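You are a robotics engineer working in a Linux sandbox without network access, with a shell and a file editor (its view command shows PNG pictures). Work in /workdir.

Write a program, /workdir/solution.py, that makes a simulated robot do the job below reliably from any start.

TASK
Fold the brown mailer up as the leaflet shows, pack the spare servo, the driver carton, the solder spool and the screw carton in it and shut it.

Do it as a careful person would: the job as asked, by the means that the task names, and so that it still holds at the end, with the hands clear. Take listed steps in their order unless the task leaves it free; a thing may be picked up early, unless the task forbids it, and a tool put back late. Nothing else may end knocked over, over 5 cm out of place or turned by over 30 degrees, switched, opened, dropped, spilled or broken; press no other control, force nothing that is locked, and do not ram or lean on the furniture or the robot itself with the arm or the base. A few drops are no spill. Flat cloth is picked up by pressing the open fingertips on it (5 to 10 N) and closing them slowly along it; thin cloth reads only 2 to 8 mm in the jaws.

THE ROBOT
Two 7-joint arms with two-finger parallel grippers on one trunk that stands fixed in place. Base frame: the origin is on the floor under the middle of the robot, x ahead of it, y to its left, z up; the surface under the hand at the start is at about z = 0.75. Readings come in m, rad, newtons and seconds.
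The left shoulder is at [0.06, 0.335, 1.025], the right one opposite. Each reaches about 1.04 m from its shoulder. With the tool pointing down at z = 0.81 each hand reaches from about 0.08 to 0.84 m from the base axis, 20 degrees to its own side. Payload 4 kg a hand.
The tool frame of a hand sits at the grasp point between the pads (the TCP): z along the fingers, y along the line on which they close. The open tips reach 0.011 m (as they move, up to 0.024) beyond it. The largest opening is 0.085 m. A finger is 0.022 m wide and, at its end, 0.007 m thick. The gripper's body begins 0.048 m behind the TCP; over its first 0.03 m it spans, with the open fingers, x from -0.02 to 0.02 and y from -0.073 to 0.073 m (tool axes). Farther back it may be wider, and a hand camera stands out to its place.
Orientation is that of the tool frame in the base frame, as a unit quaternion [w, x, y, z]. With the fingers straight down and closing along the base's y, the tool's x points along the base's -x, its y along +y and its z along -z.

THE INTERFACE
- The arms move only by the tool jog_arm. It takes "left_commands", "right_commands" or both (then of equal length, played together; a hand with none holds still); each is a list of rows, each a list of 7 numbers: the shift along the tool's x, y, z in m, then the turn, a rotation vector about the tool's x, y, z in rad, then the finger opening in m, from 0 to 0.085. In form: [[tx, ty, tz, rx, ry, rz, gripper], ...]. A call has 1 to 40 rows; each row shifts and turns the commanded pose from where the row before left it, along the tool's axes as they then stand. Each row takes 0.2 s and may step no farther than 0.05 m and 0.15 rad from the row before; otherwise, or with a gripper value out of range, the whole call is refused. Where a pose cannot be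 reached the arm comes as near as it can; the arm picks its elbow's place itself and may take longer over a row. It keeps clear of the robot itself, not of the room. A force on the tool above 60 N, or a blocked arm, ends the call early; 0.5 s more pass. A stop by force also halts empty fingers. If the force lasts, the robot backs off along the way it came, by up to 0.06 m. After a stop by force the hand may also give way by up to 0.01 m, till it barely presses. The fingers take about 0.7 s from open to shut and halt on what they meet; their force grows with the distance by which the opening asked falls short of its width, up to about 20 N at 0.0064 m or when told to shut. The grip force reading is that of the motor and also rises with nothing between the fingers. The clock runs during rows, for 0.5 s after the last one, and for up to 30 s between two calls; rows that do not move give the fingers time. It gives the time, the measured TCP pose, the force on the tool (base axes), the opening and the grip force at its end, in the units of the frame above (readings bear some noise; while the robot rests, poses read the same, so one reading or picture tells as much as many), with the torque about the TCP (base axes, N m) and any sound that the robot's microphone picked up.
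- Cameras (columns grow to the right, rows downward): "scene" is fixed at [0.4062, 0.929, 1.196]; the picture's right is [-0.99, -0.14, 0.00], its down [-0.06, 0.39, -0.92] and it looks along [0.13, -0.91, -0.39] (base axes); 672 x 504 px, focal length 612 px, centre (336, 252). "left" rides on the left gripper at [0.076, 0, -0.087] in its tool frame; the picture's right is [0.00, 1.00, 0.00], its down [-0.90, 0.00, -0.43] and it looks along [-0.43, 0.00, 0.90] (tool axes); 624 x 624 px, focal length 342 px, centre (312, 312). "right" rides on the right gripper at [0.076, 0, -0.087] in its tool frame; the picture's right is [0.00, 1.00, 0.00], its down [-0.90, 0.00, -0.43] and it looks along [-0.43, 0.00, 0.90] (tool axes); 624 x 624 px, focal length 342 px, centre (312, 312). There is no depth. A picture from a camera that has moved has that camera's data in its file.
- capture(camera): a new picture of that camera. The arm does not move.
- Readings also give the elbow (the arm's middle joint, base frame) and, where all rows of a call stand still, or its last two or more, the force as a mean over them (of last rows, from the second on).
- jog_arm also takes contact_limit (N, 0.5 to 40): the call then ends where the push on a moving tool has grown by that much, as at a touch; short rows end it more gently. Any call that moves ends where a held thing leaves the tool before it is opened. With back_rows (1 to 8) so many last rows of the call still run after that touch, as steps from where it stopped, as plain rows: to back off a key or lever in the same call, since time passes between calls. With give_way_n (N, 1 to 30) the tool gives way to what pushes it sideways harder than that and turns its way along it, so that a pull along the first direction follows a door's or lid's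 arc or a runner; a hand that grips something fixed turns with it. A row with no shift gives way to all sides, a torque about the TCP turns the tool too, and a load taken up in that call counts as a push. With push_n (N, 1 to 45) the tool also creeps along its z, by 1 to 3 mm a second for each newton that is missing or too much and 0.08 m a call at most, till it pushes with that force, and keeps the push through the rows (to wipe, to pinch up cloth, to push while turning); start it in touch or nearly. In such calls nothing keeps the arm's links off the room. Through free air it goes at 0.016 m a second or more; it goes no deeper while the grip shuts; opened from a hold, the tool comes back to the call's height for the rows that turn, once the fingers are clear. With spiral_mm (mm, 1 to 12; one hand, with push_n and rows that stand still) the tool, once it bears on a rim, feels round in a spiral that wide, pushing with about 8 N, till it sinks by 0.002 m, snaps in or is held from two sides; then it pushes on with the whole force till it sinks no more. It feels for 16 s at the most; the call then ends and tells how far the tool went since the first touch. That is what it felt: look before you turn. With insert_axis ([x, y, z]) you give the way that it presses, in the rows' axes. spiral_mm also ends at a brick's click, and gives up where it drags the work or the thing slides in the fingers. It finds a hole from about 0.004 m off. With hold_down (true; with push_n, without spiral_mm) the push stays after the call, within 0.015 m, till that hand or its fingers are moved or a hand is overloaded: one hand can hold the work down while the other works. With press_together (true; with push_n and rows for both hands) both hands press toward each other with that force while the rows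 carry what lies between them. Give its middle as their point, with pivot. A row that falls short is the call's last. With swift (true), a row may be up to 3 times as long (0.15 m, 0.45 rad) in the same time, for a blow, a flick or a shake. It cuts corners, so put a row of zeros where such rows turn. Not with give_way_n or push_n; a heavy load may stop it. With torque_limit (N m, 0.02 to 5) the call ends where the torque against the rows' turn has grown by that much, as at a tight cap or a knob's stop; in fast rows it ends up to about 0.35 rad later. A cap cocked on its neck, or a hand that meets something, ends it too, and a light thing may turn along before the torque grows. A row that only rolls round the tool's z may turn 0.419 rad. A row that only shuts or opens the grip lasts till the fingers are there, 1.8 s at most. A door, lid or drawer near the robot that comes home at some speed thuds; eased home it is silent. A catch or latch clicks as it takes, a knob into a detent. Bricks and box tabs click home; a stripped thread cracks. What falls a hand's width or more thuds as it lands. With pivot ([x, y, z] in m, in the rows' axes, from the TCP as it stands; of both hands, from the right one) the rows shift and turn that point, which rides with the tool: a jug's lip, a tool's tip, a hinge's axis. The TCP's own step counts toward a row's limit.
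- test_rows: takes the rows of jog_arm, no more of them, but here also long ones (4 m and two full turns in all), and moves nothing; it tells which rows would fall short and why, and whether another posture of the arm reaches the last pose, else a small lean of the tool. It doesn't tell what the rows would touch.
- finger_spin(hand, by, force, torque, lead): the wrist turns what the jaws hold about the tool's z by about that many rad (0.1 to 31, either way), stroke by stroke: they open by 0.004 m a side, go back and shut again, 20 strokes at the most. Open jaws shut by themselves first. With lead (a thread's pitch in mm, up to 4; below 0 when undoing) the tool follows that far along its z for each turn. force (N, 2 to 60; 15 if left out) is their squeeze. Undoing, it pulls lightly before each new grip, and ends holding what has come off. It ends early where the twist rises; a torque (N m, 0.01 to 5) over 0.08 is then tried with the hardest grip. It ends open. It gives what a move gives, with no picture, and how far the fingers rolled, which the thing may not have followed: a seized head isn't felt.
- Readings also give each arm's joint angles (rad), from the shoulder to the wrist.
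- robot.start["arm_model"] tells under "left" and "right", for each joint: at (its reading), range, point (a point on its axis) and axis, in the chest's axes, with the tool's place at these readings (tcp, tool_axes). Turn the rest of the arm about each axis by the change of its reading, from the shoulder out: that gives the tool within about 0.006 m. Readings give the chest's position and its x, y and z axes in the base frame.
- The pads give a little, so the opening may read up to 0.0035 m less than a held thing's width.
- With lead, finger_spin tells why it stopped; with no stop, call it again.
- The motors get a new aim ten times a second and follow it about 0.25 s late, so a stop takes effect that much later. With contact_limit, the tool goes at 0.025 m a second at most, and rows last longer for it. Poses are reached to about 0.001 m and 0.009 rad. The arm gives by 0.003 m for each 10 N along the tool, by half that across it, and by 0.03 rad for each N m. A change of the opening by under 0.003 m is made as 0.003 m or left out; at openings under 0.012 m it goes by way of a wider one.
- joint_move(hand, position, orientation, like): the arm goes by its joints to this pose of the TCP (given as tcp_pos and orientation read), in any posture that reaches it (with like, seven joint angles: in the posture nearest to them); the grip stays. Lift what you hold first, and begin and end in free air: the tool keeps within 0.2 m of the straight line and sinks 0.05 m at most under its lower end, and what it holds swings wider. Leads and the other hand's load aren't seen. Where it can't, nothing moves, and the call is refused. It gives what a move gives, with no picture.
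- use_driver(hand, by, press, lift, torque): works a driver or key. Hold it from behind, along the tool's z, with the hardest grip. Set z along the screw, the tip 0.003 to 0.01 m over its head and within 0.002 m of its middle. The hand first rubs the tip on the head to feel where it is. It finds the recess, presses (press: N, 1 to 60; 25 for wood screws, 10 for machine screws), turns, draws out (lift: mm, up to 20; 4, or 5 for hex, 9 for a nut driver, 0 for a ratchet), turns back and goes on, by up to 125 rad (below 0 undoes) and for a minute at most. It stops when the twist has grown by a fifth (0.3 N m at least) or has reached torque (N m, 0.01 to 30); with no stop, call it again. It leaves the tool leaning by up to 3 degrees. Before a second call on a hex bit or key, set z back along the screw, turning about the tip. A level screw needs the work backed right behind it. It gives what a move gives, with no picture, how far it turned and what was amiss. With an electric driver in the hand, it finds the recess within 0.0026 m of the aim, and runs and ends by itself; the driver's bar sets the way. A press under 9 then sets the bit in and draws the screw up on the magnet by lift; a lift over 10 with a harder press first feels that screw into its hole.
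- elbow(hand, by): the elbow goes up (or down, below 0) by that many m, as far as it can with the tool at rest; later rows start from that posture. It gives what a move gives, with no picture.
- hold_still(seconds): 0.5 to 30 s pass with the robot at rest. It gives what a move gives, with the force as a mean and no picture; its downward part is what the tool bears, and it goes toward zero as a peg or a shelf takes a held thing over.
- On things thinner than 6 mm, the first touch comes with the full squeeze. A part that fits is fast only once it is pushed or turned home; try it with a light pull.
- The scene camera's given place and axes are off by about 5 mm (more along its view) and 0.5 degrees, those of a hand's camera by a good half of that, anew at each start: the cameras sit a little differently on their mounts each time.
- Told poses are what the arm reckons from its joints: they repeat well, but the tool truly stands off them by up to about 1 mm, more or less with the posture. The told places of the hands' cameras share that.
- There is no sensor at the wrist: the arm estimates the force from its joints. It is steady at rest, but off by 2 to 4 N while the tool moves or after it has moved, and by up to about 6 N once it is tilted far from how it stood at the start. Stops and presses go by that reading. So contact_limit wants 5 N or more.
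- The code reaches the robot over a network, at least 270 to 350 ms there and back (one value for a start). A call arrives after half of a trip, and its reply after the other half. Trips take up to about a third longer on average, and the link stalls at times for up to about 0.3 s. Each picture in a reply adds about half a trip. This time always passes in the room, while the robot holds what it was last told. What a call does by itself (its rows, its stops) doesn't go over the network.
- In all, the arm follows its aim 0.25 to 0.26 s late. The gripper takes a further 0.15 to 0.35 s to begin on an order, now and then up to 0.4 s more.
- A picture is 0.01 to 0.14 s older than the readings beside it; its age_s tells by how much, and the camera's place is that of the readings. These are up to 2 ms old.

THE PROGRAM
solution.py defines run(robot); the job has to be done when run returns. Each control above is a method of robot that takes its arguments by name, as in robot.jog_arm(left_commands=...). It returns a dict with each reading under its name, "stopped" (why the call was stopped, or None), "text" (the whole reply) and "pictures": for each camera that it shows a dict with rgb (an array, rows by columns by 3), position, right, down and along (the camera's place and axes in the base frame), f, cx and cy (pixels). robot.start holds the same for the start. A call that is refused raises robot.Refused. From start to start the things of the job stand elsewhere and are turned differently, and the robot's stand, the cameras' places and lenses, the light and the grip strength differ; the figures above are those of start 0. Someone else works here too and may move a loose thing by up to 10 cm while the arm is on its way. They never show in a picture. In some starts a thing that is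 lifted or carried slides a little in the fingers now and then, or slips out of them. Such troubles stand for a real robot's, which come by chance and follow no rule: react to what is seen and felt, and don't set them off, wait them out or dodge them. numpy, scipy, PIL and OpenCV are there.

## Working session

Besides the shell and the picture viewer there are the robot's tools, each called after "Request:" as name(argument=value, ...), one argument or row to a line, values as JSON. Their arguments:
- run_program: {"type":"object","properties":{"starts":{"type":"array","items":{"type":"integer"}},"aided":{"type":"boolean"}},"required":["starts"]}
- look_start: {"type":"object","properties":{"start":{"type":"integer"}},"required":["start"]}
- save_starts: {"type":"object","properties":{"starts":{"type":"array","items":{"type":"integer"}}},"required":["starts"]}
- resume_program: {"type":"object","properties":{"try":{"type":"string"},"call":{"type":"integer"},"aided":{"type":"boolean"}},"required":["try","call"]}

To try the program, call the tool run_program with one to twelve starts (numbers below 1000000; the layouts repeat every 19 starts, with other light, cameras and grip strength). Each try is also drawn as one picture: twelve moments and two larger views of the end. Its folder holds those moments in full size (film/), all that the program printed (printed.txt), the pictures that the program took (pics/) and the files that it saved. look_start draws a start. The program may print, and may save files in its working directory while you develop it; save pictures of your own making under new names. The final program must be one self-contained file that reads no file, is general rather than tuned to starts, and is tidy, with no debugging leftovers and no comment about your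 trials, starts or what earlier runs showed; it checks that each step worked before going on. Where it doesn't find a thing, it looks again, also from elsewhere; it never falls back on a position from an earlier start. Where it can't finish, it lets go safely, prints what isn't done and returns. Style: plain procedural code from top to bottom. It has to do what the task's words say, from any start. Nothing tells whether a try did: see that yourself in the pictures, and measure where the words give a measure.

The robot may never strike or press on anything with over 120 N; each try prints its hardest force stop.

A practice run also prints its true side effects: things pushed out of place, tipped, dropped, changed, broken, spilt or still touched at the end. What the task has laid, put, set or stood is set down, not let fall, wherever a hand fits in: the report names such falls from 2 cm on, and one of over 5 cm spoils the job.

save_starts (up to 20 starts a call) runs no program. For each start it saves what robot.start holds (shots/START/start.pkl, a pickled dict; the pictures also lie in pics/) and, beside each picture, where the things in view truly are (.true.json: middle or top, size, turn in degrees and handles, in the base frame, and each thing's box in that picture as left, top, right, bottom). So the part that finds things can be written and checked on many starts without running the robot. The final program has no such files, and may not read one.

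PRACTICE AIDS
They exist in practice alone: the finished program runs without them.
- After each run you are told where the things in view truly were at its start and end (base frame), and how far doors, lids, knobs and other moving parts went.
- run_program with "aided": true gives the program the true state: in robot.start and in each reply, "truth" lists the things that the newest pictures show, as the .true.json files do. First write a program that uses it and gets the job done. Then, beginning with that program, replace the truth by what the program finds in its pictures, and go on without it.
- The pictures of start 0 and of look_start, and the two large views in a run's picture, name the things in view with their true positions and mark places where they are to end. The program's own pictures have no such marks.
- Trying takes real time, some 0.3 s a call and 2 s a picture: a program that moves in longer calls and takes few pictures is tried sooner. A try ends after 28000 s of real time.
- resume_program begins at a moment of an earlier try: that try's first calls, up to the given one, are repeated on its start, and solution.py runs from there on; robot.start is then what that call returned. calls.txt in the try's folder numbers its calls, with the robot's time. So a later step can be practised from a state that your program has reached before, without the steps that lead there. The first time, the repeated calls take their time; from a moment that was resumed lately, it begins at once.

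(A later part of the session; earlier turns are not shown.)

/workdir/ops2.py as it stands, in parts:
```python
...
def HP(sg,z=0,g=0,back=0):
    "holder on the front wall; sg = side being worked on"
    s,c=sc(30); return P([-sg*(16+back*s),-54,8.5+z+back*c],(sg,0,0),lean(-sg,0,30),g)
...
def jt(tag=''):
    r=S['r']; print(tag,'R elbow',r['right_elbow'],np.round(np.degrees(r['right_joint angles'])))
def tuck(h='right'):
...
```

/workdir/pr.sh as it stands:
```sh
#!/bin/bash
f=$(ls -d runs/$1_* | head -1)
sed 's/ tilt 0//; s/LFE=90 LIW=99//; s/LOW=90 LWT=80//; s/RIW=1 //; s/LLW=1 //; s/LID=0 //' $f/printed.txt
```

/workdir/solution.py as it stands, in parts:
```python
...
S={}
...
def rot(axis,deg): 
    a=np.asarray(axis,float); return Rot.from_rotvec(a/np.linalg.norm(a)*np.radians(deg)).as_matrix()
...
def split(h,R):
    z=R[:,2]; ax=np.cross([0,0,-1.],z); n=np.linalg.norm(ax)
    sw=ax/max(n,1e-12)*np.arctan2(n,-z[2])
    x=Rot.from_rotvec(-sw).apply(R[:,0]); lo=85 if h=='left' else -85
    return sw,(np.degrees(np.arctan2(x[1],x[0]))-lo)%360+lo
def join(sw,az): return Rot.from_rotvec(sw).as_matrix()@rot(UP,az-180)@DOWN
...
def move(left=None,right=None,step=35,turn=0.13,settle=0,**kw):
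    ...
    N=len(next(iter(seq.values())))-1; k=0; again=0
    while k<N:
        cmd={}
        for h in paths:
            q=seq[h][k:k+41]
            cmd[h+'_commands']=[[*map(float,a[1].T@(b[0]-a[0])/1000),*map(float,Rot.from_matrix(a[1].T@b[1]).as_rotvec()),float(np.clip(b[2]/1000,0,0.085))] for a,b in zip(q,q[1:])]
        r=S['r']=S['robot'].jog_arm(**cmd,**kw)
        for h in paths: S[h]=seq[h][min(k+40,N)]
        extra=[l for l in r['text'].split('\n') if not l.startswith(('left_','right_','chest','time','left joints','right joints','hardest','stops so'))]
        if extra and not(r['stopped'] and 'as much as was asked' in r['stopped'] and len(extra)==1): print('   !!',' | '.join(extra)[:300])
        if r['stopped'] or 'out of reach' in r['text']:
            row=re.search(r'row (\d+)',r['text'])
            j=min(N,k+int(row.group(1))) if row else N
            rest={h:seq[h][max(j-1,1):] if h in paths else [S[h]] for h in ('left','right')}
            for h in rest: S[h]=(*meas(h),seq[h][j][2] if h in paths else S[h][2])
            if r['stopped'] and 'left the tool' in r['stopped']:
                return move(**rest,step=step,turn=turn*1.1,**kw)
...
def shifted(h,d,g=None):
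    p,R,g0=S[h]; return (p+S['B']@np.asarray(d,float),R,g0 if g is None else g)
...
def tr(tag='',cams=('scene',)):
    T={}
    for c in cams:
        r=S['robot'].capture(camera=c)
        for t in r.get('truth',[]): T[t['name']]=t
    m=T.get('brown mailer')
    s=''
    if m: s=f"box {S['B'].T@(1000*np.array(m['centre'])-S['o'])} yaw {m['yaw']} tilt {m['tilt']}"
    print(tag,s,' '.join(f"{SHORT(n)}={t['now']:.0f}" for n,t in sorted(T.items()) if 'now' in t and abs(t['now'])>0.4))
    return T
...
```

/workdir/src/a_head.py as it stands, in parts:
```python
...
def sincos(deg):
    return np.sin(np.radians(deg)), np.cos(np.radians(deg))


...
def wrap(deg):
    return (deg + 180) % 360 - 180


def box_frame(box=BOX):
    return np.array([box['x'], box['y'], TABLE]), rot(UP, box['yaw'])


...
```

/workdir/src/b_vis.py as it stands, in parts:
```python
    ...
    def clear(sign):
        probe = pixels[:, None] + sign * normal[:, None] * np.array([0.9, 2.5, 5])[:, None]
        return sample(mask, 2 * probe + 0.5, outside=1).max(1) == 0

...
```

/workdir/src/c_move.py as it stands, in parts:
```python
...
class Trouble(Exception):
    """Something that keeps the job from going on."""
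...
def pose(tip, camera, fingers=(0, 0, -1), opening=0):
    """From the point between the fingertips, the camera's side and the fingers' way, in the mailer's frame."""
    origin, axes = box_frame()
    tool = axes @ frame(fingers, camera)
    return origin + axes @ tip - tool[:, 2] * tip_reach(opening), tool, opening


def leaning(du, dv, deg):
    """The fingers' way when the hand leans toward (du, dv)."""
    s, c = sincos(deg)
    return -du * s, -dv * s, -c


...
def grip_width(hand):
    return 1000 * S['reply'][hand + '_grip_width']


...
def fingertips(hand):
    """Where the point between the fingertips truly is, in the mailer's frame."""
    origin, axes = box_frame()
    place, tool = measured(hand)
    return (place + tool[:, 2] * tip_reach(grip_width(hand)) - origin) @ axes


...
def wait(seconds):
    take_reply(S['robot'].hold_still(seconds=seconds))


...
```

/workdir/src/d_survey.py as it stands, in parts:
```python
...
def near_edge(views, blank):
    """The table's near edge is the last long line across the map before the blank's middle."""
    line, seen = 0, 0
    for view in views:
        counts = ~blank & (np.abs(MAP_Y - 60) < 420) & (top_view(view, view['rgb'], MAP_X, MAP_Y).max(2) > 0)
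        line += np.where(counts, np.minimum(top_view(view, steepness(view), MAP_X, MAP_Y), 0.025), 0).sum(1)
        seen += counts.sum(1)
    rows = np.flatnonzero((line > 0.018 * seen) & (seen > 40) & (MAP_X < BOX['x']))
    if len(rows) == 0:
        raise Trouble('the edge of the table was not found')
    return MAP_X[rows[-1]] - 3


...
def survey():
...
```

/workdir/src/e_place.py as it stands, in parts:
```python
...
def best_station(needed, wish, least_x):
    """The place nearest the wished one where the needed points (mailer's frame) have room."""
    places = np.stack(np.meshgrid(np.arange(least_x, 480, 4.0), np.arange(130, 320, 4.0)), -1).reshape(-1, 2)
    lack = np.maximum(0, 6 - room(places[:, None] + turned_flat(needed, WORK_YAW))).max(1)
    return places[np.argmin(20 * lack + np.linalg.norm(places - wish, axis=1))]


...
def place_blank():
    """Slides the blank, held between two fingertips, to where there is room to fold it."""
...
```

View /workdir/v/a.png

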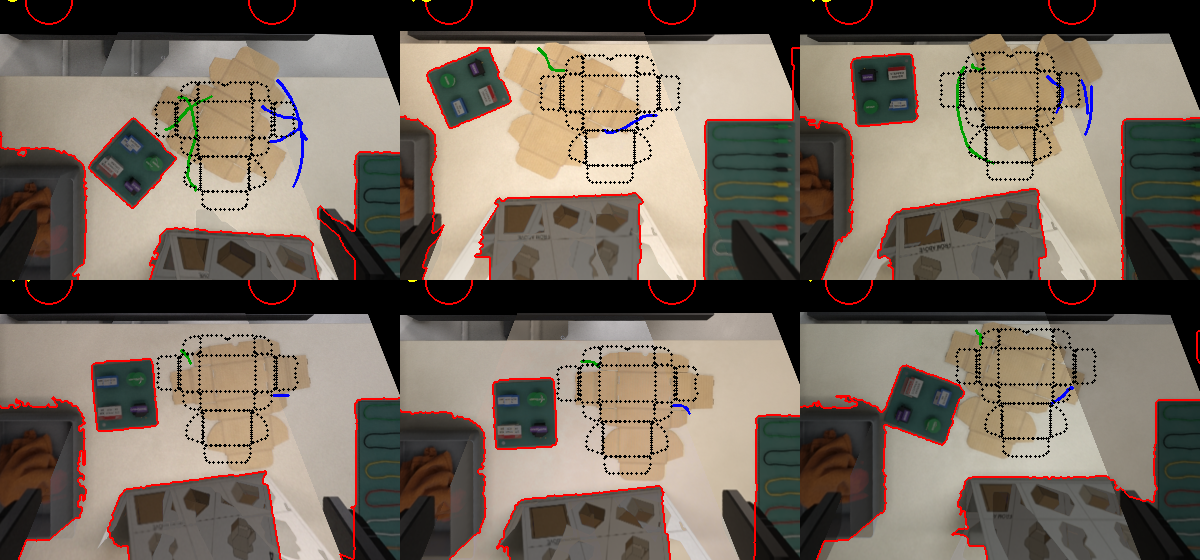

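```bash
cd /workdir; sed -i 's/return MAP_X\[rows\[-1\]\] - 3/return MAP_X[rows[-1]] - 6/' src/d_survey.py; sed -n 31,36p runs/018_start16/printed.txt | cut -c1-150; echo; ./pr.sh 023 | head -22 | cut -c1-150; echo; ./pr.sh 036 | cut -c1-175 | sed 's/ ey[-0-9.]*//g' | head -60; tail -12 runs/037_start16/solution.py
```

```text
 box [-4.1 -1.9  2. ] yaw -88.0 tilt 1 BW=84 LID=2 RBE=-1 RFE=-5 RIW=1 ROW=1 RWT=-1 TF=4
free box [-4.1 -1.9  1. ] yaw -88.0 tilt 0 BW=81 FW=84 LID=1 RBE=-1 RFE=-5 RIW=1 RWT=-1 TF=4
   !! stopped in row 2 (right hand): the held thing left the tool; the commanded pose is now the measured one
done box [-4.1 -1.9  2. ] yaw -88.0 tilt 0 BW=81 LID=1 RBE=-1 RFE=-5 RIW=1 RWT=-1 TF=4

look box [348. 186. 751.] yaw -88.0 BW=81 FW=84 LID=1 RBE=-1 RFE=-5 RWT=-1 TF=4
 l: [25.6 32.4 32.3] F[-0.4  5.4  8.1] g0.0 ey0.23 r: [167.4   2.3   7.5] F[10.6 -3.  27.4] g74.7 ey-0.30
145 box [0. 0. 1.] yaw -88.0 BW=139 FW=84 LBE=-4 RBE=-4 RFE=-5 RWT=-1
 l: [25.7 29.  28.5] F[-1.8  5.2 23.7] g0.0 ey0.23 r: [167.4   2.2   7.5] F[10.5 -2.8 27.1] g74.7 ey-0.30
over box [0. 0. 1.] yaw -88.0 BW=146 FW=84 LBE=-18 RBE=-18 RFE=-5 RWT=-1
rest box [0. 0. 2.] yaw -88.0 BW=92 RBE=-24 RFE=-5 RWT=-1 TF=4
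done box [0. 0. 2.] yaw -88.0 RBE=-24 RFE=-5 RWT=-1 TF=4
look box [0. 0. 2.] yaw -88.0 RBE=-24 RFE=-5 RWT=-1 TF=4
pinched l: [-149.5  -90.9  130.3] F[ 2.7 -0.5 -0.6] g0.0 ey0.40 r: [ 22.3 -54.8  11.6] F[ 2.7 -0.2 -0.9] g3.3 ey-0.17
held l: [-149.3  -91.1  130.4] F[ 2.8 -0.5 -0.6] g0.0 ey0.40 r: [ 17.8 -53.6  11.1] F[11.1 -2.5 20.5] g2.7 ey-0.16
look box [-4.   0.1  2. ] yaw -88.0 BW=89 FW=90 LFE=-5 RBE=-24 RFE=-5 RWT=-1
front ear l: [-95.4 -31.6  14.1] F[ 1.5 -3.  -2.1] g0.0 ey0.67 r: [ 20.9 -53.3  11.2] F[10.2 -2.1 21. ] g2.7 ey-0.16
 box [-1.  1.  2.] yaw -88.0 BW=89 FW=90 LBE=-24 LFE=74 RFE=-5
look box [-1.  1.  2.] yaw -88.0 BW=90 FW=90 LBE=-21 RFE=-5 RWT=-1
back ear l: [-95.8  30.4  14.5] F[ 1.5  0.5 -1.6] g0.0 ey0.65 r: [ 21.  -54.4  10.8] F[10.  -2.3 23. ] g3.3 ey-0.16
 box [-0. -1.  2.] yaw -87.0 tilt 1 BW=92 FW=90 LBE=73 LFE=37 RFE=-5
kinked box [-1. -1.  2.] yaw -87.0 BW=90 FW=90 LBE=36 LFE=37 RFE=-5
 l: [-70.3  -0.5  14.6] F[ 0.9 -1.4 -2.4] g34.5 ey0.66 r: [ 20.6 -53.6  10.7] F[ 9.7 -2.1 22.9] g3.3 ey-0.16
70 box [0.1 1.  2. ] yaw -88.0 BW=89 FW=90 LBE=117 LFE=121 RFE=-5
 l: [-59.8  -0.7  14.6] F[ 0.1 -0.  -2.3] g34.5 ey0.66 r: [ 20.5 -53.6  10.7] F[ 9.9 -2.1 21.9] g3.3 ey-0.16
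60 box [0.1 1.  2. ] yaw -88.0 BW=88 FW=90 LBE=130 LFE=134 RFE=-5
ears box [0.1 1.  2. ] yaw -88.0 BW=86 FW=90 LBE=75 LFE=77 RFE=-5

look box [353. 203. 751.] yaw -88.0 BW=85 FW=88 LFE=90 LIW=100 LOW=90 LWT=79 RFE=-5
look box [0. 0. 1.] yaw -88.0 BW=85 FW=88 LFE=90 LIW=100 LOW=90 LWT=79 RFE=-5 RWT=1 TF=3
pinched l: [-15.5 -54.8  10.2] F[ 1.7 -0.9 -0.2] g2.7 r: [170.3 -41.  149.6] F[ 2.2 -0.9 -2.8] g0.0
held l: [-16.  -55.1  10. ] F[ 0.2 -2.9 25.4] g2.7 r: [163.7 -57.3 149.7] F[ 2.4 -0.7 -2.6] g0.0
 box [-0. -1.  2.] yaw -90.0 BW=84 FW=90 LFE=90 LIW=100  RFE=-5 ROW=1
front ear l: [-15.9 -55.    9.9] F[-0.  -2.7 24.7] g2.7 r: [ 96.4 -31.8  14.3] F[ 3.1 -2.3 -1.5] g0.0
 box [-0. -1.  2.] yaw -90.0 BW=84 FW=90 LFE=90 LIW=100  RBE=-24 ROW=1 TF=3
back ear l: [-15.9 -55.    9.7] F[-0.  -2.4 23.5] g2.7 r: [96.3 30.3 13.8] F[ 3.8  0.1 -1. ] g0.0
 box [-0. -1.  2.] yaw -90.0 BW=89 FW=90 LFE=90 LIW=100  RBE=72 ROW=1 TF=3
kinked box [-0. -1.  2.] yaw -90.0 BW=89 FW=90 LFE=90 LIW=100  RBE=36 TF=3
   !! stopped in row 9 (right hand): the held thing left the tool; the commanded pose is now the measured one
 l: [-16.1 -54.8  10. ] F[ 0.2 -0.5 -0.7] g3.3 r: [49.6 -0.1 13.7] F[ 4.1 -1.5 -1.8] g50.4
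50 box [-1. -1.  2.] yaw -90.0 BW=88 FW=89 LFE=90 LIW=100  RBE=151 TF=3
ears box [-0. -1.  2.] yaw -90.0 BW=88 FW=89 LFE=90 LIW=100  RBE=87 TF=3
rolled box [-1. -1. 13.] yaw -90.0 tilt 7 BW=88 FW=86 LFE=89 LIW=99  RBE=87 RFE=87
down l: [-17.  -54.5   9.6] F[ 0.7 -1.3  3.8] g2.7 r: [190.6  -8.    8.8] F[ 2.7 -0.1 -1.7] g0.0
 box [-1.  0.  2.] yaw -90.0 BW=88 FW=89   RBE=87 RIW=6 ROW=11 RWT=7
 l: [-17.5 -54.1   9.3] F[-1.3 -1.4  2.9] g3.3 r: [71.3 -7.3 64.3] F[ 5.  -0.2  1.4] g37.5
up box [-2.  0.  1.] yaw -90.0 BW=88 FW=89   RBE=90 ROW=90 TF=3
   !! heard: click, click
 l: [-16.3 -54.8   9.5] F[ 0.6 -0.5  4.7] g2.7 r: [60.7 14.5 24.9] F[ 2.1 -0.2  1.9] g46.8
0deg box [-1. -1.  1.] yaw -90.0 BW=88 FW=89   RBE=90 RIW=35 ROW=90 TF=3
 l: [-16.3 -55.    9.4] F[ 0.6 -1.3  4.9] g2.7 r: [65.1 15.3 13.1] F[ 2.5 -0.9  0.7] g38.4
low box [-1. -1.  2.] yaw -90.0 BW=88 FW=89   RBE=90 ROW=90 TF=3
   !! heard: click, click
 l: [-16.7 -55.    9.3] F[ 0.4 -3.   1.1] g2.7 r: [79.3 15.  15. ] F[ 3.1  1.7 -2.3] g9.6
shut box [-1. -1.  2.] yaw -90.0 tilt 1 BW=89 FW=90   RBE=90 ROW=90 TF=3
 l: [-16.2 -54.5   9.3] F[ 1.1 -1.4 -0.3] g2.7 r: [78.  14.7 15.9] F[2.5 0.2 1.1] g20.4
open box [-1. -1.  2.] yaw -90.0 tilt 1 BW=89 FW=90   RBE=90 ROW=90 TF=3
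free box [-1. -1.  2.] yaw -90.0 tilt 1 BW=89 FW=90   RBE=90 ROW=90 TF=3
 l: [-16.5 -55.4   9.1] F[-0.  -3.3  0.9] g3.3 r: [104.1  65.6  99.8] F[ 5.3  1.  -0.8] g46.8
40 box [-1. -1.  4.] yaw -91.0 tilt 2 BW=91 FW=91   LID=7 RBE=90 ROW=90 TF=3
 l: [-17.2 -54.1   9.6] F[-2.8 -1.9  1.2] g3.3 r: [79.  52.5 99.1] F[ 7.5 -0.3 -0.4] g47.1
90 box [-3.  0.  4.] yaw -89.0 tilt 2 BW=91 FW=91   LID=5 RBE=90 ROW=90 TF=3
 l: [-16.8 -54.3   9.2] F[-0.  -1.3  0.1] g3.3 r: [ 43.5  53.3 100.6] F[ 3.  -1.4 -1.2] g47.1
in box [-2.  0.  2.] yaw -90.0 BW=90 FW=90   LID=-2 RBE=90 ROW=90 TF=3
 l: [-16.1 -54.4   9.4] F[ 3.1  0.5 -0.3] g2.7 r: [ 43.   54.1 100.1] F[ 2.3 -3.4 -0.5] g7.5
squeezed box [-1.  0.  1.] yaw -91.0 BW=88 FW=89   RBE=90 RLW=172 ROW=90 TF=3
wing box [-1. -1.  2.] yaw -90.0 BW=89 FW=89   LID=-1 RBE=90 ROW=90 TF=3
    move(**{h:[fold(52,60,50),fold(52,75,48),fold(52,90,45)]},step=5,settle=2); st(); tr('f90',('scene',o))
    move(**{h:[fold(53,102,42),fold(53,112,40)]},step=3,settle=2); st(); tr('f112',('scene',o))
    move(**{h:[fold(57,112,38),fold(61,111,36),fold(65,110,33)]},step=3,settle=2); st(); tr('65',('scene',o))
    move(**{h:[B(68,55,70),B(72,62,85),B(80,72,85),B(88,80,85),B(94,82,85)]},step=4,settle=2); st(); tr('home',('scene',o))
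    move(**{h:[shifted(h,[0,0,100])],o:[K(84.5,61),K(88,68),K(130,130)]}); tr('free',('scene',o))
    S['robot'].hold_still(seconds=15); tr('later',('scene',o))
def shifted0(p,d): return (p[0]+S['B']@np.asarray(d,float),p[1],p[2])
def run(robot):
    init(robot); look(); S['left']=(*S['left'][:2],0)
    s_letgo(1); move(left=park(-1),right=park(1)); s_hold(-1); s_wing(-1); s_lidback(-1); s_letgo(-1)
    move(left=[P([-200,0,200],(1,0,0),lean(-1,0,20),0)],right=[P([250,-20,200],F,g=70)]); look()
    s_pack(); s_shut()
```

```bash
cd /workdir; cat > src/f_fold.py <<'E'

# ---------------------------------------------------------------- folding
# A side is -1 (left) or 1 (right). One hand holds the mailer down while the other folds.

def hands_for(side):
    """The hand that works on a side, and the one that holds."""
    return HANDS if side < 0 else HANDS[::-1]


def beside(side):
    """Over one side of the mailer, looking down at it."""
    return pose((side * 170, -40, 150), (-side, 0, 0), leaning(side, 0, 30))


def stand_by(paths, creases=None):
    """Goes along paths that depend on the mailer's place, and again if it has moved meanwhile."""
    for _ in range(4):
        move(paths(), settle=1)
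        if look(creases):
            return
    raise Trouble('the mailer does not lie still')


def press(hand, at, newtons=34):
    """Presses open fingertips on flat card; the arm gives 1 mm for each 2.5 N. `at` gives the pose for a height."""
    low = 3 + 11 * abs(at(0)[1][2, 0])
    move({hand: [at(low + 40), at(low + 8)]})
    move({hand: [at(low - newtons / 2.5)]}, step=5, settle=1)
    if S['reply'][hand + '_ft_force'][2] < 0.5 * newtons:
        raise Trouble('the holding hand does not bear on the card')


def kink_edge(hand, way, edge, length, u, tail):
    """Pushes on the edge of a flat panel and, keeping the push, lifts it by friction about its crease."""
    def at(v, z):
        return pose((u, way * (v + 11), z), TO_FRONT)

    move({hand: [at(edge + 9, 70), at(edge + 9, 10)]})
    move({hand: [at(edge + 9, -1), at(edge + 9, -1), at(edge - 10, -1)]}, step=5, settle=1)
    crease = np.clip(way * fingertips(hand)[1] - 11, edge - 4, edge + 4) - length
    arc = [at(crease + (length - 10) * c, (length - 6) * s - 1) for s, c in map(sincos, np.linspace(0, 45, 11))]
    move({hand: arc + tail}, step=7)


def on_wall(way, angle, radius, camera, lean=0):
    """Fingertips against the outside of the front (way -1) or back (way 1) wall."""
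    s, c = sincos(angle)
    ls, lc = sincos(lean)
    return pose((25, way * (54 + radius * c + 1.5 * s + 11 * lc), 1.5 + radius * s - 1.5 * c - 11 * ls),
                camera, leaning(0, way, lean))


def fold_front_wall():
    """Card springs back, so each wall is folded well past upright and held there for a while."""
    def holding(z):
        return pose((0, 20, z), TO_BACK, leaning(0, 1, 31), 85)

    move({'left': [holding(150)]})
    stand_by(lambda: {'left': [holding(150)], 'right': [pose((25, -135, 130), TO_FRONT)]})
    for attempt in range(3):
        press('left', holding, 34 + 3 * attempt)
        if BOX.get('front', 0) < 20:
            kink_edge('right', -1, 112, 58, 25, [])
        else:
            move({'right': [pose((25, -135, 60), TO_FRONT), on_wall(-1, BOX['front'] - 25, 42, TO_FRONT)]})
        move({'right': [on_wall(-1, a, 42, TO_FRONT) for a in np.linspace(90, 148 + 4 * attempt, 10)]}, step=8)
        wait(8)
        move({'right': [on_wall(-1, a, 42, TO_FRONT) for a in np.linspace(140, 85, 6)]
              + [pose((25, -100, 45), TO_FRONT), pose((25, -135, 130), TO_FRONT)]}, step=12)
        move({'left': [holding(20), holding(150)]}, settle=1)
        BOX.update({'front': 84, ('front ear', -1): -5, ('front ear', 1): -5})
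        look({'front': (0, 110)})
        if BOX['front'] > 76:
            return
    raise Trouble('the front wall does not stay up')


def lift_flap():
    """Stands the tuck flap up, so that the lid and back wall can be raised by it."""
    def holding(z):
        return pose((0, -12, z), TO_FRONT, opening=85)

    move({'left': [pose((-120, 200, 180), TO_BACK, leaning(0, 1, 10)), pose((-60, 260, 160), TO_FRONT)]})
    for attempt in range(3):
        move({'left': [pose((0, 270, 140), TO_FRONT)], 'right': [holding(130)]})
        press('right', holding, 34 + 3 * attempt)
        kink_edge('left', 1, 270.5, 55, 0, [pose((0, 228, 36), TO_FRONT), pose((0, 218, 34), TO_FRONT)])
        move({'left': [pose((0, 262, 38), TO_FRONT), pose((0, 266, 80), TO_FRONT)]}, step=15)
        move({'right': [holding(20), holding(120)]})
        BOX['flap'] = 56
        move({'left': [pose((-40, 240, 170), (1, 0, 0), opening=66)], 'right': [on_side_panel(130)]}, settle=1)
        look({'flap': (0, 90), 'lid': (0, 40)})
        if BOX['flap'] > 30:
            return
    raise Trouble('the tuck flap did not come up')


def on_side_panel(z):
    return pose((168, 0, z), (-1, 0, 0), leaning(1, 0, 30), 70)


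def raise_back_wall():
    """Pinches the flap and swings it, taut, about the back wall's crease."""
    def on_flap(angle, opening=0):
        lean = np.interp(angle, (100, 145), (0, 15))
        (s, c), (ls, lc) = sincos(angle), sincos(lean)
        return pose((25, 54 + 163 * c - 22 * ls, 163 * s + 22 * lc), (1, 0, 0), leaning(0, -1, lean), opening)

    press('right', on_side_panel, 28)
    move({'left': [pose((25, 232, z), (1, 0, 0), opening=66) for z in (80, 22)]})
    move({'left': [on_flap(0, 30), on_flap(0)]}, step=5, settle=4)
    if grip_width('left') < 1:
        raise Trouble('the tuck flap was not caught')
    move({'left': [on_flap(a) for a in np.arange(5, 131, 5)]}, step=18)
    wait(2)
    move({'left': [on_flap(a) for a in np.arange(124, 75, -6)]}, step=20)
    move({'left': [on_flap(76, 50)] * 4 + [shifted(on_flap(76, 50), (0, 0, 70))]})


def fold_back_wall():
    def behind(v, z):
        return pose((25, v, z), TO_BACK, leaning(0, 1, 20))

    for attempt in range(3):
        arc = [on_wall(1, angle, radius, TO_BACK, lean)
               for angle, radius, lean in ((85, 48, 20), (100, 47, 18), (120, 45, 8), (135, 45, 0), (147, 45, 0))]
        move({'left': [pose((25, 110, 255), (1, 0, 0)), behind(195, 235), behind(180, 70)]})
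        move({'left': arc}, step=10)
        move({'left': [on_wall(1, angle, 45, TO_BACK) for angle in (155, 162 + 2 * attempt)]}, step=5)
        wait(8)
        move({'left': arc[::-1] + [behind(110, 70)]}, step=10)
        move({'left': [behind(170, 90), pose((-190, 170, 150), TO_BACK), beside(-1)]})
        move({'right': [on_side_panel(20), on_side_panel(100), beside(1)]}, settle=1)
        BOX.update({'back': 91, 'lid': 1, 'flap': 4, ('back ear', -1): -24, ('back ear', 1): -24})
        look({'back': (0, 110), 'front': (60, 110)})
        if BOX['back'] > 82:
            return
        if BOX['back'] < 55:
            break
        press('right', on_side_panel, 28)
        move({'left': [pose((-170, 60, 255), (1, 0, 0))]})
    raise Trouble('the back wall does not stay up')


def on_front_wall(side, height=0, opening=0, back=0):
    """The holding hand astride the front wall, while a side is worked on."""
    s, c = sincos(30)
    slant = min(back, 60) * sincos(BOX['front'])[1]
    return pose((-side * (16 + back * s), -54 - slant, 8.5 + height + back * c),
                (side, 0, 0), leaning(-side, 0, 30), opening)


def take_hold(side):
    """Pinches the front wall, slides the mailer to where that side has room, and presses it down."""
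    worker, keeper = hands_for(side)
    for _ in range(3):
        stand_by(lambda: {keeper: [on_front_wall(side, 2, 30, 130)], worker: [beside(side)]}, {'front': (65, 105)})
        move({keeper: [on_front_wall(side, 2, 30, back) for back in (70, 8, 0)]}, step=20)
        move({keeper: [on_front_wall(side, 2)]}, settle=4)
        if 1 < grip_width(keeper) < 6:
            break
        let_go(side)
    else:
        raise Trouble('the front wall was not caught')
    needed = [(u, v) for u in (-95, 95) for v in (-70, 0, 100, 200)]
    for s in (-1, 1):
        out = 100 if BOX.get(('outer', s), 0) > 80 else 234 if s == side else 210
        needed += [(s * out, v) for v in range(-56, 57, 14)] + [(s * (out - 22), v) for v in (-100, -80, 80, 100)]
    here = np.array([BOX['x'], BOX['y'], BOX['yaw']])
    way = np.r_[best_station(needed, (378, 170), S['edge'] + 85) - here[:2], wrap(WORK_YAW - here[2])]
    path = []
    for t in np.linspace(0, 1, 2 + int(np.linalg.norm(way * (1, 1, 3)) / 14)):
        BOX.update(zip(('x', 'y', 'yaw'), here + t * way), front=90)
        path.append((on_front_wall(side, 2), beside(side)))
    move({keeper: [p[0] for p in path], worker: [p[1] for p in path]})
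    move({keeper: [on_front_wall(side, -7)]}, step=4, settle=1)
    look(hands=[worker])


def let_go(side):
    worker, keeper = hands_for(side)
    move({keeper: [on_front_wall(side, 1)] + [on_front_wall(side, 1, 26)] * 3
          + [on_front_wall(side, 2, 26, back) for back in (60, 130)]}, step=25)
    move({keeper: [beside(-side)], worker: [beside(side)]}, settle=1)


def fold_ears(side):
    """Kinks both ears of a side inward, then drives open fingers between them to fold them far over."""
    worker = hands_for(side)[0]
    ears = ('front ear', side), ('back ear', side)

    def at(out, v, z=14, opening=0):
        return pose((side * out, v, z), (-side, 0, 0), leaning(side, 0, 55), opening)

    def kink(way):
        return [at(74 + 38 * c, way * (62 - 38 * s)) for s, c in map(sincos, (0, 20, 40, 55))]

    for _ in range(2):
        move({worker: [at(150, -95, 80), at(112, -90)]})
        move({worker: kink(-1)}, step=10)
        move({worker: [at(110, -50), at(150, -50, 22), at(150, 94, 22), at(112, 94)]}, step=25)
        move({worker: kink(1)}, step=10)
        move({worker: [at(110, 50), at(150, 50, 22), at(150, 0, 22, 70)]}, step=25, settle=2)
        move({worker: [at(115, 0, 14, 70), at(90, 0, 14, 44), at(70, 0, 14, 44), at(50, 0, 14, 50)]}, step=8)
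        wait(3)
        move({worker: [at(120, 0, 14, 50), at(160, 0, 60, 50)]}, step=15)
        move({worker: [beside(side)]}, settle=1)
        BOX.update(dict.fromkeys(ears, 87), back=88)
        look(dict.fromkeys(ears, (-28, 92)), [worker])
        if min(BOX[ear] for ear in ears) > 30:
            return BOX.update(dict.fromkeys(ears, 87))
    raise Trouble('an ear does not stay folded in')


def roll_side(side):
    """Sweeps a side wall up, rolls its inner wall over the ears and pinches the tabs into their slots."""
    worker, keeper = hands_for(side)
    chain = {('outer', side): 90, ('top', side): 80, ('inner', side): 100}

    def at(out, z, lean, opening, across, along, v, nod):
        """Puts a point of the hand, given from between the fingertips, at (out, z)."""
        (s, c), (ns, nc) = sincos(lean), sincos(nod)
        return pose((side * (out + across * c - along * s), v, z - across * s - along * c),
                    TO_FRONT, (-side * s * nc, ns, -c * nc), opening)

    def under(out, z, opening=0):
        return at(out, z, 40, opening, opening / 2 + 13, 6, -8, 0)

    def astride(out, z, opening, lean=0, v=15, nod=15):
        return at(out, z, lean, opening, -opening / 2, 0, v, nod)

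    def tipped(angle):
        """The holding hand, tipping the mailer about its far edge so that a finger fits under this side."""
        origin, axes = box_frame()
        place, tool, _ = on_front_wall(side)
        edge, turn = origin + axes @ (-side * 83, 0, 0), rot(axes @ (0, -side, 0), angle)
        return edge + turn @ (place - edge), turn @ tool, 0

    for _ in range(3):
        move({worker: [under(215, 90)], keeper: [on_front_wall(side, -3), tipped(0)]})
        move({worker: [under(222, z) for z in (60, 40, 22)], keeper: [tipped(a) for a in (2, 4, 6)]}, step=20, settle=1)
        move({worker: [under(185, 22)]}, step=15)
        move({keeper: [tipped(a) for a in (4, 2, 0)] + [on_front_wall(side, -4), on_front_wall(side, -7)]})
        move({worker: [under(83 + 92 * sincos(a)[1], 1.5 + 92 * sincos(a)[0], np.interp(a, (70, 80, 90), (0, 15, 36)))
                       for a in range(20, 111, 10)]}, step=10)
        move({worker: [astride(85, 48, 36, 38, -4, 3), astride(85, 40, 40, 20, 6, 10), astride(85, 25, 46)]}, step=5)
        move({worker: [astride(85, 13, 38)]}, step=4, settle=2)
        move({worker: [astride(85, 13, 26), astride(85, 14, 18), astride(83, 15, 8), astride(79.5, 16, 0)]},
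             step=2, settle=8)
        shut = grip_width(worker) < 11.5
        move({worker: [astride(89, 16, 20)]}, step=5, settle=4)
        move({worker: [astride(90, 50, 22, 0, 5), astride(90, 95, 22, 0, -10)]}, step=20)
        move({worker: [beside(side)]}, settle=1)
        BOX.update(chain, back=89)
        look({('outer', side): (0, 95)}, [worker])
        if shut and BOX['outer', side] > 80:
            return BOX.update(chain)
    raise Trouble('a side wall does not lock in its slots')


def fold_wing(side):
    """Pushes a lid wing forward and round, then squeezes it flat on the lid so that it stays square."""
    worker = hands_for(side)[0]

    def at(out, v, opening=46):
        return pose((side * (out + 6), 57 + v, 100), (-side, 0, 0), leaning(side, 0, 55), opening)

    for _ in range(2):
        move({worker: [at(150, -40), at(150, 52), at(106, 52)]})
        move({worker: [at(72 + 34 * c, 30 - 34 * s) for s, c in map(sincos, (0, 20, 40, 60, 75, 90))]
              + [at(55, -3), at(38, -3)]}, step=8)
        move({worker: [at(38, -2, 0)]}, settle=10)
        move({worker: [at(38, -3)] * 4 + [at(80, -5), at(150, -10)]}, step=12)
        move({worker: [beside(side)]}, settle=1)
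        BOX['wing', side] = 95
        look({('wing', side): (0, 130), 'lid': (-20, 20)}, [worker])
        if BOX['wing', side] > 75:
            return
    raise Trouble('a lid wing does not stay folded')


def lean_lid_back():
    """Takes the lid back by its flap; this creases the flap and clears the opening."""
    def on_flap(back, lean, opening=0, above=0):
        (s, c), (ls, lc) = sincos(back), sincos(lean)
        return pose((0, 57 + 105 * s - 33 * ls, 59.5 + 105 * c + 33 * lc + above),
                    (1, 0, 0), leaning(0, -1, lean), opening)

    for _ in range(2):
        move({'left': [pose((-170, 20, 250), (1, 0, 0), opening=70), on_flap(2, 0, 70, 50), on_flap(2, 0, 70)]})
        move({'left': [on_flap(2, 0)]}, settle=5)
        move({'left': list(map(on_flap, np.linspace(10, 85, 9), np.linspace(3, 25, 9)))
              + list(map(on_flap, np.linspace(80, 42, 5), np.linspace(24, 14, 5)))}, step=12)
        move({'left': [on_flap(42, 14, 50)] * 4 + [on_flap(42, 8, 50, 60), pose((-170, 60, 230), (1, 0, 0)), beside(-1)]},
             settle=1)
        BOX.update(lid=-42, flap=56)
        look({'lid': (-70, 10), 'flap': (0, 80)}, ['left'])
        if BOX['lid'] < -25:
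            return
    raise Trouble('the lid does not stay back')

E
cat > src/y_run.py <<'E'

def run(robot):
    S.update(robot=robot, reply=robot.start, clicks=0)
    for step in STEPS: step()
E
cat > dev.py <<'E'

# ======== DEV ONLY ========
import pickle, zlib, base64, time, json, traceback
np.set_printoptions(suppress=True, precision=1, linewidth=200)
_LOG = open('log.txt', 'w'); _T = {}; _N = [0]
def log(*a): print(*a, file=_LOG, flush=True)
_KEY = {'front':'front wall','back':'back wall','lid':'lid','flap':'tuck flap','outer':'outer wall','top':'wall top','inner':'inner wall','wing':'lid wing','front ear':'front ear','back ear':'back ear'}
def _tname(k): return 'brown mailer '+(_KEY[k] if isinstance(k,str) else ('left ' if k[1]<0 else 'right ')+_KEY[k[0]])
def _short(n): return 'LID' if n.endswith(' lid') else ''.join(w[0] for w in n.split()[2:]).upper()
_LAST={}
def _truth():
    m=_T.get('brown mailer'); s=''
    if m and 'x' in BOX:
        d=(np.array([BOX['x'],BOX['y'],750])-1000*np.array(m['centre']))@box_frame()[1]
        s=f"err {d[0]:.1f},{d[1]:.1f},{wrap(BOX['yaw']-m['yaw']):.1f}"+(f" tilt{m['tilt']}" if m['tilt']>1 else '')
    now={_short(n):round(t['now']) for n,t in sorted(_T.items()) if 'now' in t and n.startswith('brown')}
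    s+=' | '+' '.join(f'{k}={v}' for k,v in now.items() if abs(v-_LAST.get(k,0))>1)
    _LAST.update({k:v for k,v in now.items() if abs(v-_LAST.get(k,0))>1})
    return s
class _Robot:
    def __init__(s,r): s.r=r; s.start=r.start; s.Refused=r.Refused
    def __getattr__(s,n):
        def f(**k):
            r=getattr(s.r,n)(**k); _N[0]+=1
            _T.update({t['name']:t for t in r.get('truth',[])})
            if n=='jog_arm':
                ex=[l for l in r['text'].split('\n') if not l.startswith(('left_','right_','chest','time','left joints','right joints','hardest','stops so'))]
                if ex: log(f'   !!{_N[0]}',' | '.join(ex).replace('; the commanded pose is now the measured one','').replace('the held thing left the tool','LTT')[:200])
                if r['right_elbow'][1]<-0.45: log('   elbow',r['right_elbow'])
            return r
        return f
_Q=[]
_fit=fit_mailer
def fit_mailer(v,c):
    q=_fit(v,c); _Q.append(round(q,2)); return q
_look=look
def look(creases=None,hands=HANDS):
    _Q.clear(); _T.clear()
    try: r=_look(creases,hands)
    finally:
        log(f" look@{_N[0]} q{[float(q) for q in _Q]} ({BOX['x']:.0f},{BOX['y']:.0f},{BOX['yaw']:.0f})",' '.join(f"{_short(_tname(k))}~{BOX.get(k,0):.0f}" for k in creases or {}),_truth())
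    return r
def peek(tag='',cams=('scene',)):
    for c in cams: S['robot'].capture(camera=c)
    log(' peek',tag,_truth(),*[f"{h[0]}:{fingertips(h)} F{np.array(S['reply'][h+'_ft_force'])@box_frame()[1]} g{grip_width(h):.1f}" for h in HANDS])
def run(robot):
    S.update(robot=_Robot(robot), reply=robot.start, clicks=0)
    if STATE:
        s,b,_N[0]=pickle.loads(zlib.decompress(base64.b64decode(STATE))); S.update(s); BOX.update(b); S['room']=S['room'].astype(np.float32)
    try:
        for k,step in enumerate(STEPS):
            if k<FIRST: continue
            s={k:v for k,v in S.items() if k not in('robot','reply')}
            if 'room' in s: s['room']=np.clip(np.round(s['room']),-120,120).astype(np.int8)
            open(f'state{k}.txt','wb').write(base64.b64encode(zlib.compress(pickle.dumps((s,dict(BOX),_N[0])))))
            log(f"#{k} {step} call {_N[0]} t={S['reply']['time']:.0f}")
            exec(step)
        log('END t=',S['reply']['time'])
    except Exception as e:
        log('FAIL',_N[0],traceback.format_exc()[-500:] if not isinstance(e,Trouble) else e); print('FAIL',e)
        try: peek('fail',('scene','left','right'))
        except Exception: pass
E
cat > steps.py <<'E'
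STEPS=['survey(); log(" edge",S["edge"],_truth())','place_blank()','fold_front_wall()','lift_flap()','raise_back_wall()','fold_back_wall()',
'take_hold(1); fold_ears(1); let_go(1)','take_hold(-1); fold_ears(-1)','roll_side(-1); let_go(-1)','take_hold(1); roll_side(1)','fold_wing(1); let_go(1)',
'take_hold(-1); fold_wing(-1)','lean_lid_back(); let_go(-1); look()']
E
cat > mk.py <<'E'
"mk.py [last] | mk.py last RUN first : dev build"
import sys,glob
src=''.join(open(f).read() for f in sorted(glob.glob('src/[a-x]_*.py')))
last=int(sys.argv[1]) if len(sys.argv)>1 else 99
state,first='',0
if len(sys.argv)>2:
    first=int(sys.argv[3]); d=glob.glob(f'runs/{sys.argv[2]}*')[0]; state=open(f'{d}/state{first}.txt').read()
    print(d,[l for l in open(f'{d}/log.txt') if l.startswith(f'#{first} ')])
open('solution.py','w').write(src+open('dev.py').read()+open('steps.py').read()+f'\nSTEPS=STEPS[:{last+1}]\nFIRST={first}\nSTATE={state!r}\n')
compile(open('solution.py').read(),'s','exec')
E
python3 mk.py
```

```text
(no output)
```

Request:
run_program(
  starts=[0,7,13],
  aided=true,
)

```text
start 0: the program ran to its end; ended at 308 s after 171 calls; force stops 0; side effects: none; picture: runs/042_start0/film.png
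truly, at the start (base frame, m): brown mailer middle [0.459, 0.173, 0.751], turned 61.0 degrees; spare servo middle [0.61, -0.079, 0.766], turned -132.0 degrees; brown mailer inside top [0.456, 0.175, 0.753], turned 61.0 degrees; driver carton middle [0.554, -0.142, 0.764], turned -132.0 degrees; solder spool middle [0.542, -0.019, 0.765], turned -132.0 degrees; screw carton middle [0.486, -0.082, 0.764], turned -132.0 degrees; picking board middle [0.548, -0.081, 0.753], turned -132.0 degrees; brown mailer left inner wall middle [0.374, 0.018, 0.751], turned to 0.0 degrees (shut 90.0, open 0.0); brown mailer back wall middle [0.386, 0.213, 0.751], turned to -0.0 degrees (shut 90.0, open 0.0); brown mailer left front ear middle [0.481, 0.043, 0.751], turned to -0.0 degrees (shut 90.0, open 0.0); brown mailer left wall top middle [0.389, 0.046, 0.751], turned to 0.0 degrees (shut 90.0, open 0.0); brown mailer right back ear middle [0.438, 0.303, 0.751], turned to 0.0 degrees (shut 90.0, open 0.0); brown mailer lid middle [0.315, 0.252, 0.751], turned to -0.0 degrees (shut 90.0, open 0.0); brown mailer left back ear middle [0.338, 0.122, 0.751], turned to 0.0 degrees (shut 90.0, open 0.0); brown mailer left outer wall middle [0.405, 0.074, 0.751], turned to -0.0 degrees (shut 90.0, open 0.0); brown mailer right outer wall middle [0.513, 0.272, 0.751], turned to -0.0 degrees (shut 90.0, open 0.0)
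truly, at the end (base frame, m): brown mailer middle [0.494, 0.214, 0.752], turned -8.0 degrees; spare servo middle [0.61, -0.079, 0.766], turned -132.0 degrees; brown mailer inside top [0.495, 0.218, 0.753], turned -8.0 degrees; driver carton middle [0.554, -0.142, 0.764], turned -132.0 degrees; solder spool middle [0.542, -0.019, 0.765], turned -132.0 degrees; screw carton middle [0.486, -0.082, 0.764], turned -132.0 degrees; brown mailer left lid wing middle [0.426, 0.391, 0.752], turned to 0.0 degrees (shut 90.0, open 0.0); brown mailer lid middle [0.518, 0.377, 0.752], turned to -0.0 degrees (shut 90.0, open 0.0); brown mailer front wall middle [0.483, 0.133, 0.752], turned to 0.1 degrees (shut 90.0, open 0.0); brown mailer back wall middle [0.506, 0.297, 0.752], turned to -0.0 degrees (shut 90.0, open 0.0); brown mailer tuck flap middle [0.529, 0.454, 0.752], turned to 0.1 degrees (shut 90.0, open 0.0); brown mailer left back ear middle [0.403, 0.31, 0.752], turned to 0.1 degrees (shut 90.0, open 0.0); brown mailer left front ear middle [0.38, 0.148, 0.752], turned to 0.0 degrees (shut 90.0, open 0.0); brown mailer right front ear middle [0.585, 0.119, 0.752], turned to 0.0 degrees (shut 90.0, open 0.0); brown mailer right lid wing middle [0.61, 0.365, 0.752], turned to 0.1 degrees (shut 90.0, open 0.0); brown mailer right back ear middle [0.609, 0.281, 0.752], turned to 0.1 degrees (shut 90.0, open 0.0)
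truly, parts that move: brown mailer left inner wall turns from 90 (shut) to 0 (open) degrees: 0 at the start, 0 to 0.2 on the way, 0.1 at the end; brown mailer back wall turns from 90 (shut) to 0 (open) degrees: -0 at the start, -0 to -0 on the way, -0 at the end; brown mailer left front ear turns from 90 (shut) to 0 (open) degrees: -0 at the start, -0 to -0 on the way, 0 at the end; brown mailer left wall top turns from 90 (shut) to 0 (open) degrees: 0 at the start, -0.1 to 0.5 on the way, -0.1 at the end; brown mailer right back ear turns from 90 (shut) to 0 (open) degrees: 0 at the start, 0 to 0.1 on the way, 0.1 at the end; brown mailer lid turns from 90 (shut) to 0 (open) degrees: -0 at the start, -0.1 to -0 on the way, -0 at the end; brown mailer left back ear turns from 90 (shut) to 0 (open) degrees: 0 at the start, 0 to 0.1 on the way, 0.1 at the end; brown mailer left outer wall turns from 90 (shut) to 0 (open) degrees: -0 at the start, -0 to -0 on the way, -0 at the end
FAIL the blank could not be slid into place

start 7: the program ran to its end; ended at 148 s after 68 calls; force stops 1, the hardest at 60 N; side effects: spares box is still touched; picture: runs/042_start7/film.png
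truly, at the start (base frame, m): brown mailer middle [0.322, 0.162, 0.751], turned -108.0 degrees; spare servo middle [0.457, -0.166, 0.766], turned 160.0 degrees; brown mailer inside top [0.325, 0.161, 0.753], turned -108.0 degrees; driver carton middle [0.378, -0.136, 0.764], turned 160.0 degrees; solder spool middle [0.488, -0.081, 0.765], turned 160.0 degrees; screw carton middle [0.409, -0.052, 0.764], turned 160.0 degrees; brown mailer left back ear middle [0.432, 0.235, 0.751], turned to 0.0 degrees (shut 90.0, open 0.0); brown mailer left lid wing middle [0.508, 0.199, 0.751], turned to 0.0 degrees (shut 90.0, open 0.0); brown mailer left wall top middle [0.368, 0.3, 0.751], turned to 0.0 degrees (shut 90.0, open 0.0); brown mailer left inner wall middle [0.378, 0.33, 0.751], turned to 0.0 degrees (shut 90.0, open 0.0); brown mailer left outer wall middle [0.357, 0.269, 0.751], turned to -0.0 degrees (shut 90.0, open 0.0); picking board middle [0.433, -0.109, 0.753], turned 160.0 degrees; brown mailer back wall middle [0.401, 0.136, 0.751], turned to -0.0 degrees (shut 90.0, open 0.0); brown mailer lid middle [0.478, 0.11, 0.751], turned to -0.0 degrees (shut 90.0, open 0.0); mailer leaflet middle [0.75, 0.238, 0.883], turned -90.0 degrees; brown mailer left front ear middle [0.277, 0.287, 0.751], turned to -0.0 degrees (shut 90.0, open 0.0)
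truly, at the end (base frame, m): brown mailer middle [0.31, 0.193, 0.752], turned -90.0 degrees; spare servo middle [0.457, -0.166, 0.766], turned 160.0 degrees; brown mailer inside top [0.314, 0.193, 0.753], turned -90.0 degrees; driver carton middle [0.378, -0.136, 0.764], turned 160.0 degrees; solder spool middle [0.488, -0.081, 0.765], turned 160.0 degrees; screw carton middle [0.409, -0.052, 0.764], turned 160.0 degrees; brown mailer tuck flap middle [0.552, 0.192, 0.752], turned to 0.0 degrees (shut 90.0, open 0.0); brown mailer front wall middle [0.252, 0.193, 0.78], turned to 81.8 degrees (shut 90.0, open 0.0); brown mailer back wall middle [0.393, 0.192, 0.751], turned to -0.0 degrees (shut 90.0, open 0.0); brown mailer right outer wall middle [0.31, 0.08, 0.752], turned to 0.6 degrees (shut 90.0, open 0.0); brown mailer left outer wall middle [0.31, 0.305, 0.752], turned to 0.2 degrees (shut 90.0, open 0.0); brown mailer right front ear middle [0.252, 0.089, 0.779], turned to -1.0 degrees (shut 90.0, open 0.0); brown mailer left front ear middle [0.252, 0.296, 0.779], turned to -1.0 degrees (shut 90.0, open 0.0); brown mailer lid middle [0.475, 0.192, 0.752], turned to 0.2 degrees (shut 90.0, open 0.0); brown mailer right back ear middle [0.392, 0.089, 0.752], turned to 0.5 degrees (shut 90.0, open 0.0); brown mailer left back ear middle [0.392, 0.296, 0.752], turned to 0.2 degrees (shut 90.0, open 0.0)
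truly, parts that move: brown mailer left back ear turns from 90 (shut) to 0 (open) degrees: 0 at the start, 0 to 0.2 on the way, 0.2 at the end; brown mailer left lid wing turns from 90 (shut) to 0 (open) degrees: 0 at the start, 0 to 0 on the way, 0 at the end; brown mailer left wall top turns from 90 (shut) to 0 (open) degrees: 0 at the start, -0.2 to 0 on the way, -0.1 at the end; brown mailer left inner wall turns from 90 (shut) to 0 (open) degrees: 0 at the start, 0 to 0.2 on the way, 0.2 at the end; brown mailer left outer wall turns from 90 (shut) to 0 (open) degrees: -0 at the start, -0 to 0.2 on the way, 0.2 at the end; brown mailer back wall turns from 90 (shut) to 0 (open) degrees: -0 at the start, -0 to -0 on the way, -0 at the end; brown mailer lid turns from 90 (shut) to 0 (open) degrees: -0 at the start, -0 to 0.2 on the way, 0.2 at the end; brown mailer left front ear turns from 90 (shut) to 0 (open) degrees: -0 at the start, -8.3 to -0 on the way, -1 at the end
FAIL a move was stopped: stopped in row 2 (right hand): the force on the tool passed its limit at 60 N (the readings are from after the stop); the commanded pose is now the measured one

start 13: the program ran to its end; ended at 282 s after 162 calls; force stops 0; side effects: none; picture: runs/042_start13/film.png
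truly, at the start (base frame, m): brown mailer middle [0.35, 0.163, 0.751], turned 28.0 degrees; spare servo middle [0.285, -0.27, 0.766], turned 95.0 degrees; brown mailer inside top [0.348, 0.167, 0.753], turned 28.0 degrees; driver carton middle [0.278, -0.187, 0.764], turned 95.0 degrees; solder spool middle [0.374, -0.263, 0.765], turned 95.0 degrees; screw carton middle [0.368, -0.179, 0.764], turned 95.0 degrees; brown mailer right front ear middle [0.479, 0.139, 0.751], turned to -0.0 degrees (shut 90.0, open 0.0); brown mailer right wall top middle [0.478, 0.231, 0.751], turned to 0.0 degrees (shut 90.0, open 0.0); brown mailer right inner wall middle [0.506, 0.246, 0.751], turned to 0.0 degrees (shut 90.0, open 0.0); brown mailer right outer wall middle [0.449, 0.216, 0.751], turned to -0.0 degrees (shut 90.0, open 0.0); brown mailer front wall middle [0.388, 0.09, 0.751], turned to 0.0 degrees (shut 90.0, open 0.0); brown mailer right back ear middle [0.403, 0.284, 0.751], turned to 0.0 degrees (shut 90.0, open 0.0); picking board middle [0.326, -0.225, 0.753], turned 95.0 degrees; mailer leaflet middle [0.757, 0.031, 0.883], turned -80.0 degrees; orange t-shirt middle [0.615, -0.464, 0.789], its own corners (two of the hem, then the upper outer ends) [[0.62, -0.383, 0.756], [0.638, -0.459, 0.755], [0.517, -0.48, 0.755], [0.688, -0.403, 0.757]], the middle of its top edge [0.563, -0.556, 0.756], 17% lying open; shirt tub middle [0.605, -0.455, 0.79], turned -180.0 degrees
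truly, at the end (base frame, m): brown mailer middle [0.4, 0.154, 0.751], turned 8.0 degrees; spare servo middle [0.285, -0.27, 0.766], turned 95.0 degrees; brown mailer inside top [0.399, 0.158, 0.753], turned 8.0 degrees; driver carton middle [0.278, -0.187, 0.764], turned 95.0 degrees; solder spool middle [0.374, -0.263, 0.765], turned 95.0 degrees; screw carton middle [0.368, -0.179, 0.764], turned 95.0 degrees; brown mailer front wall middle [0.412, 0.072, 0.752], turned to 0.0 degrees (shut 90.0, open 0.0); brown mailer lid middle [0.376, 0.317, 0.751], turned to 0.0 degrees (shut 90.0, open 0.0); brown mailer tuck flap middle [0.364, 0.394, 0.752], turned to 0.0 degrees (shut 90.0, open 0.0); brown mailer right lid wing middle [0.468, 0.331, 0.752], turned to 0.3 degrees (shut 90.0, open 0.0); brown mailer left front ear middle [0.309, 0.058, 0.752], turned to -0.0 degrees (shut 90.0, open 0.0); brown mailer back wall middle [0.388, 0.236, 0.751], turned to -0.0 degrees (shut 90.0, open 0.0); brown mailer right front ear middle [0.514, 0.088, 0.752], turned to 0.0 degrees (shut 90.0, open 0.0); brown mailer left lid wing middle [0.283, 0.304, 0.752], turned to 0.0 degrees (shut 90.0, open 0.0); brown mailer right back ear middle [0.49, 0.25, 0.752], turned to 0.0 degrees (shut 90.0, open 0.0); brown mailer left outer wall middle [0.288, 0.138, 0.752], turned to 0.0 degrees (shut 90.0, open 0.0)
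truly, parts that move: brown mailer right front ear turns from 90 (shut) to 0 (open) degrees: -0 at the start, -0 to -0 on the way, 0 at the end; brown mailer right wall top turns from 90 (shut) to 0 (open) degrees: 0 at the start, 0 to 0 on the way, 0 at the end; brown mailer right inner wall turns from 90 (shut) to 0 (open) degrees: 0 at the start, 0 to 0 on the way, 0 at the end; brown mailer right outer wall turns from 90 (shut) to 0 (open) degrees: -0 at the start, -0 to -0 on the way, -0 at the end; brown mailer front wall turns from 90 (shut) to 0 (open) degrees: 0 at the start, 0 to 0 on the way, 0 at the end; brown mailer right back ear turns from 90 (shut) to 0 (open) degrees: 0 at the start, 0 to 0 on the way, 0 at the end; brown mailer left front ear turns from 90 (shut) to 0 (open) degrees: -0 at the start, -0 to -0 on the way, -0 at the end; brown mailer back wall turns from 90 (shut) to 0 (open) degrees: -0 at the start, -0 to -0 on the way, -0 at the end
FAIL the blank could not be slid into place
```

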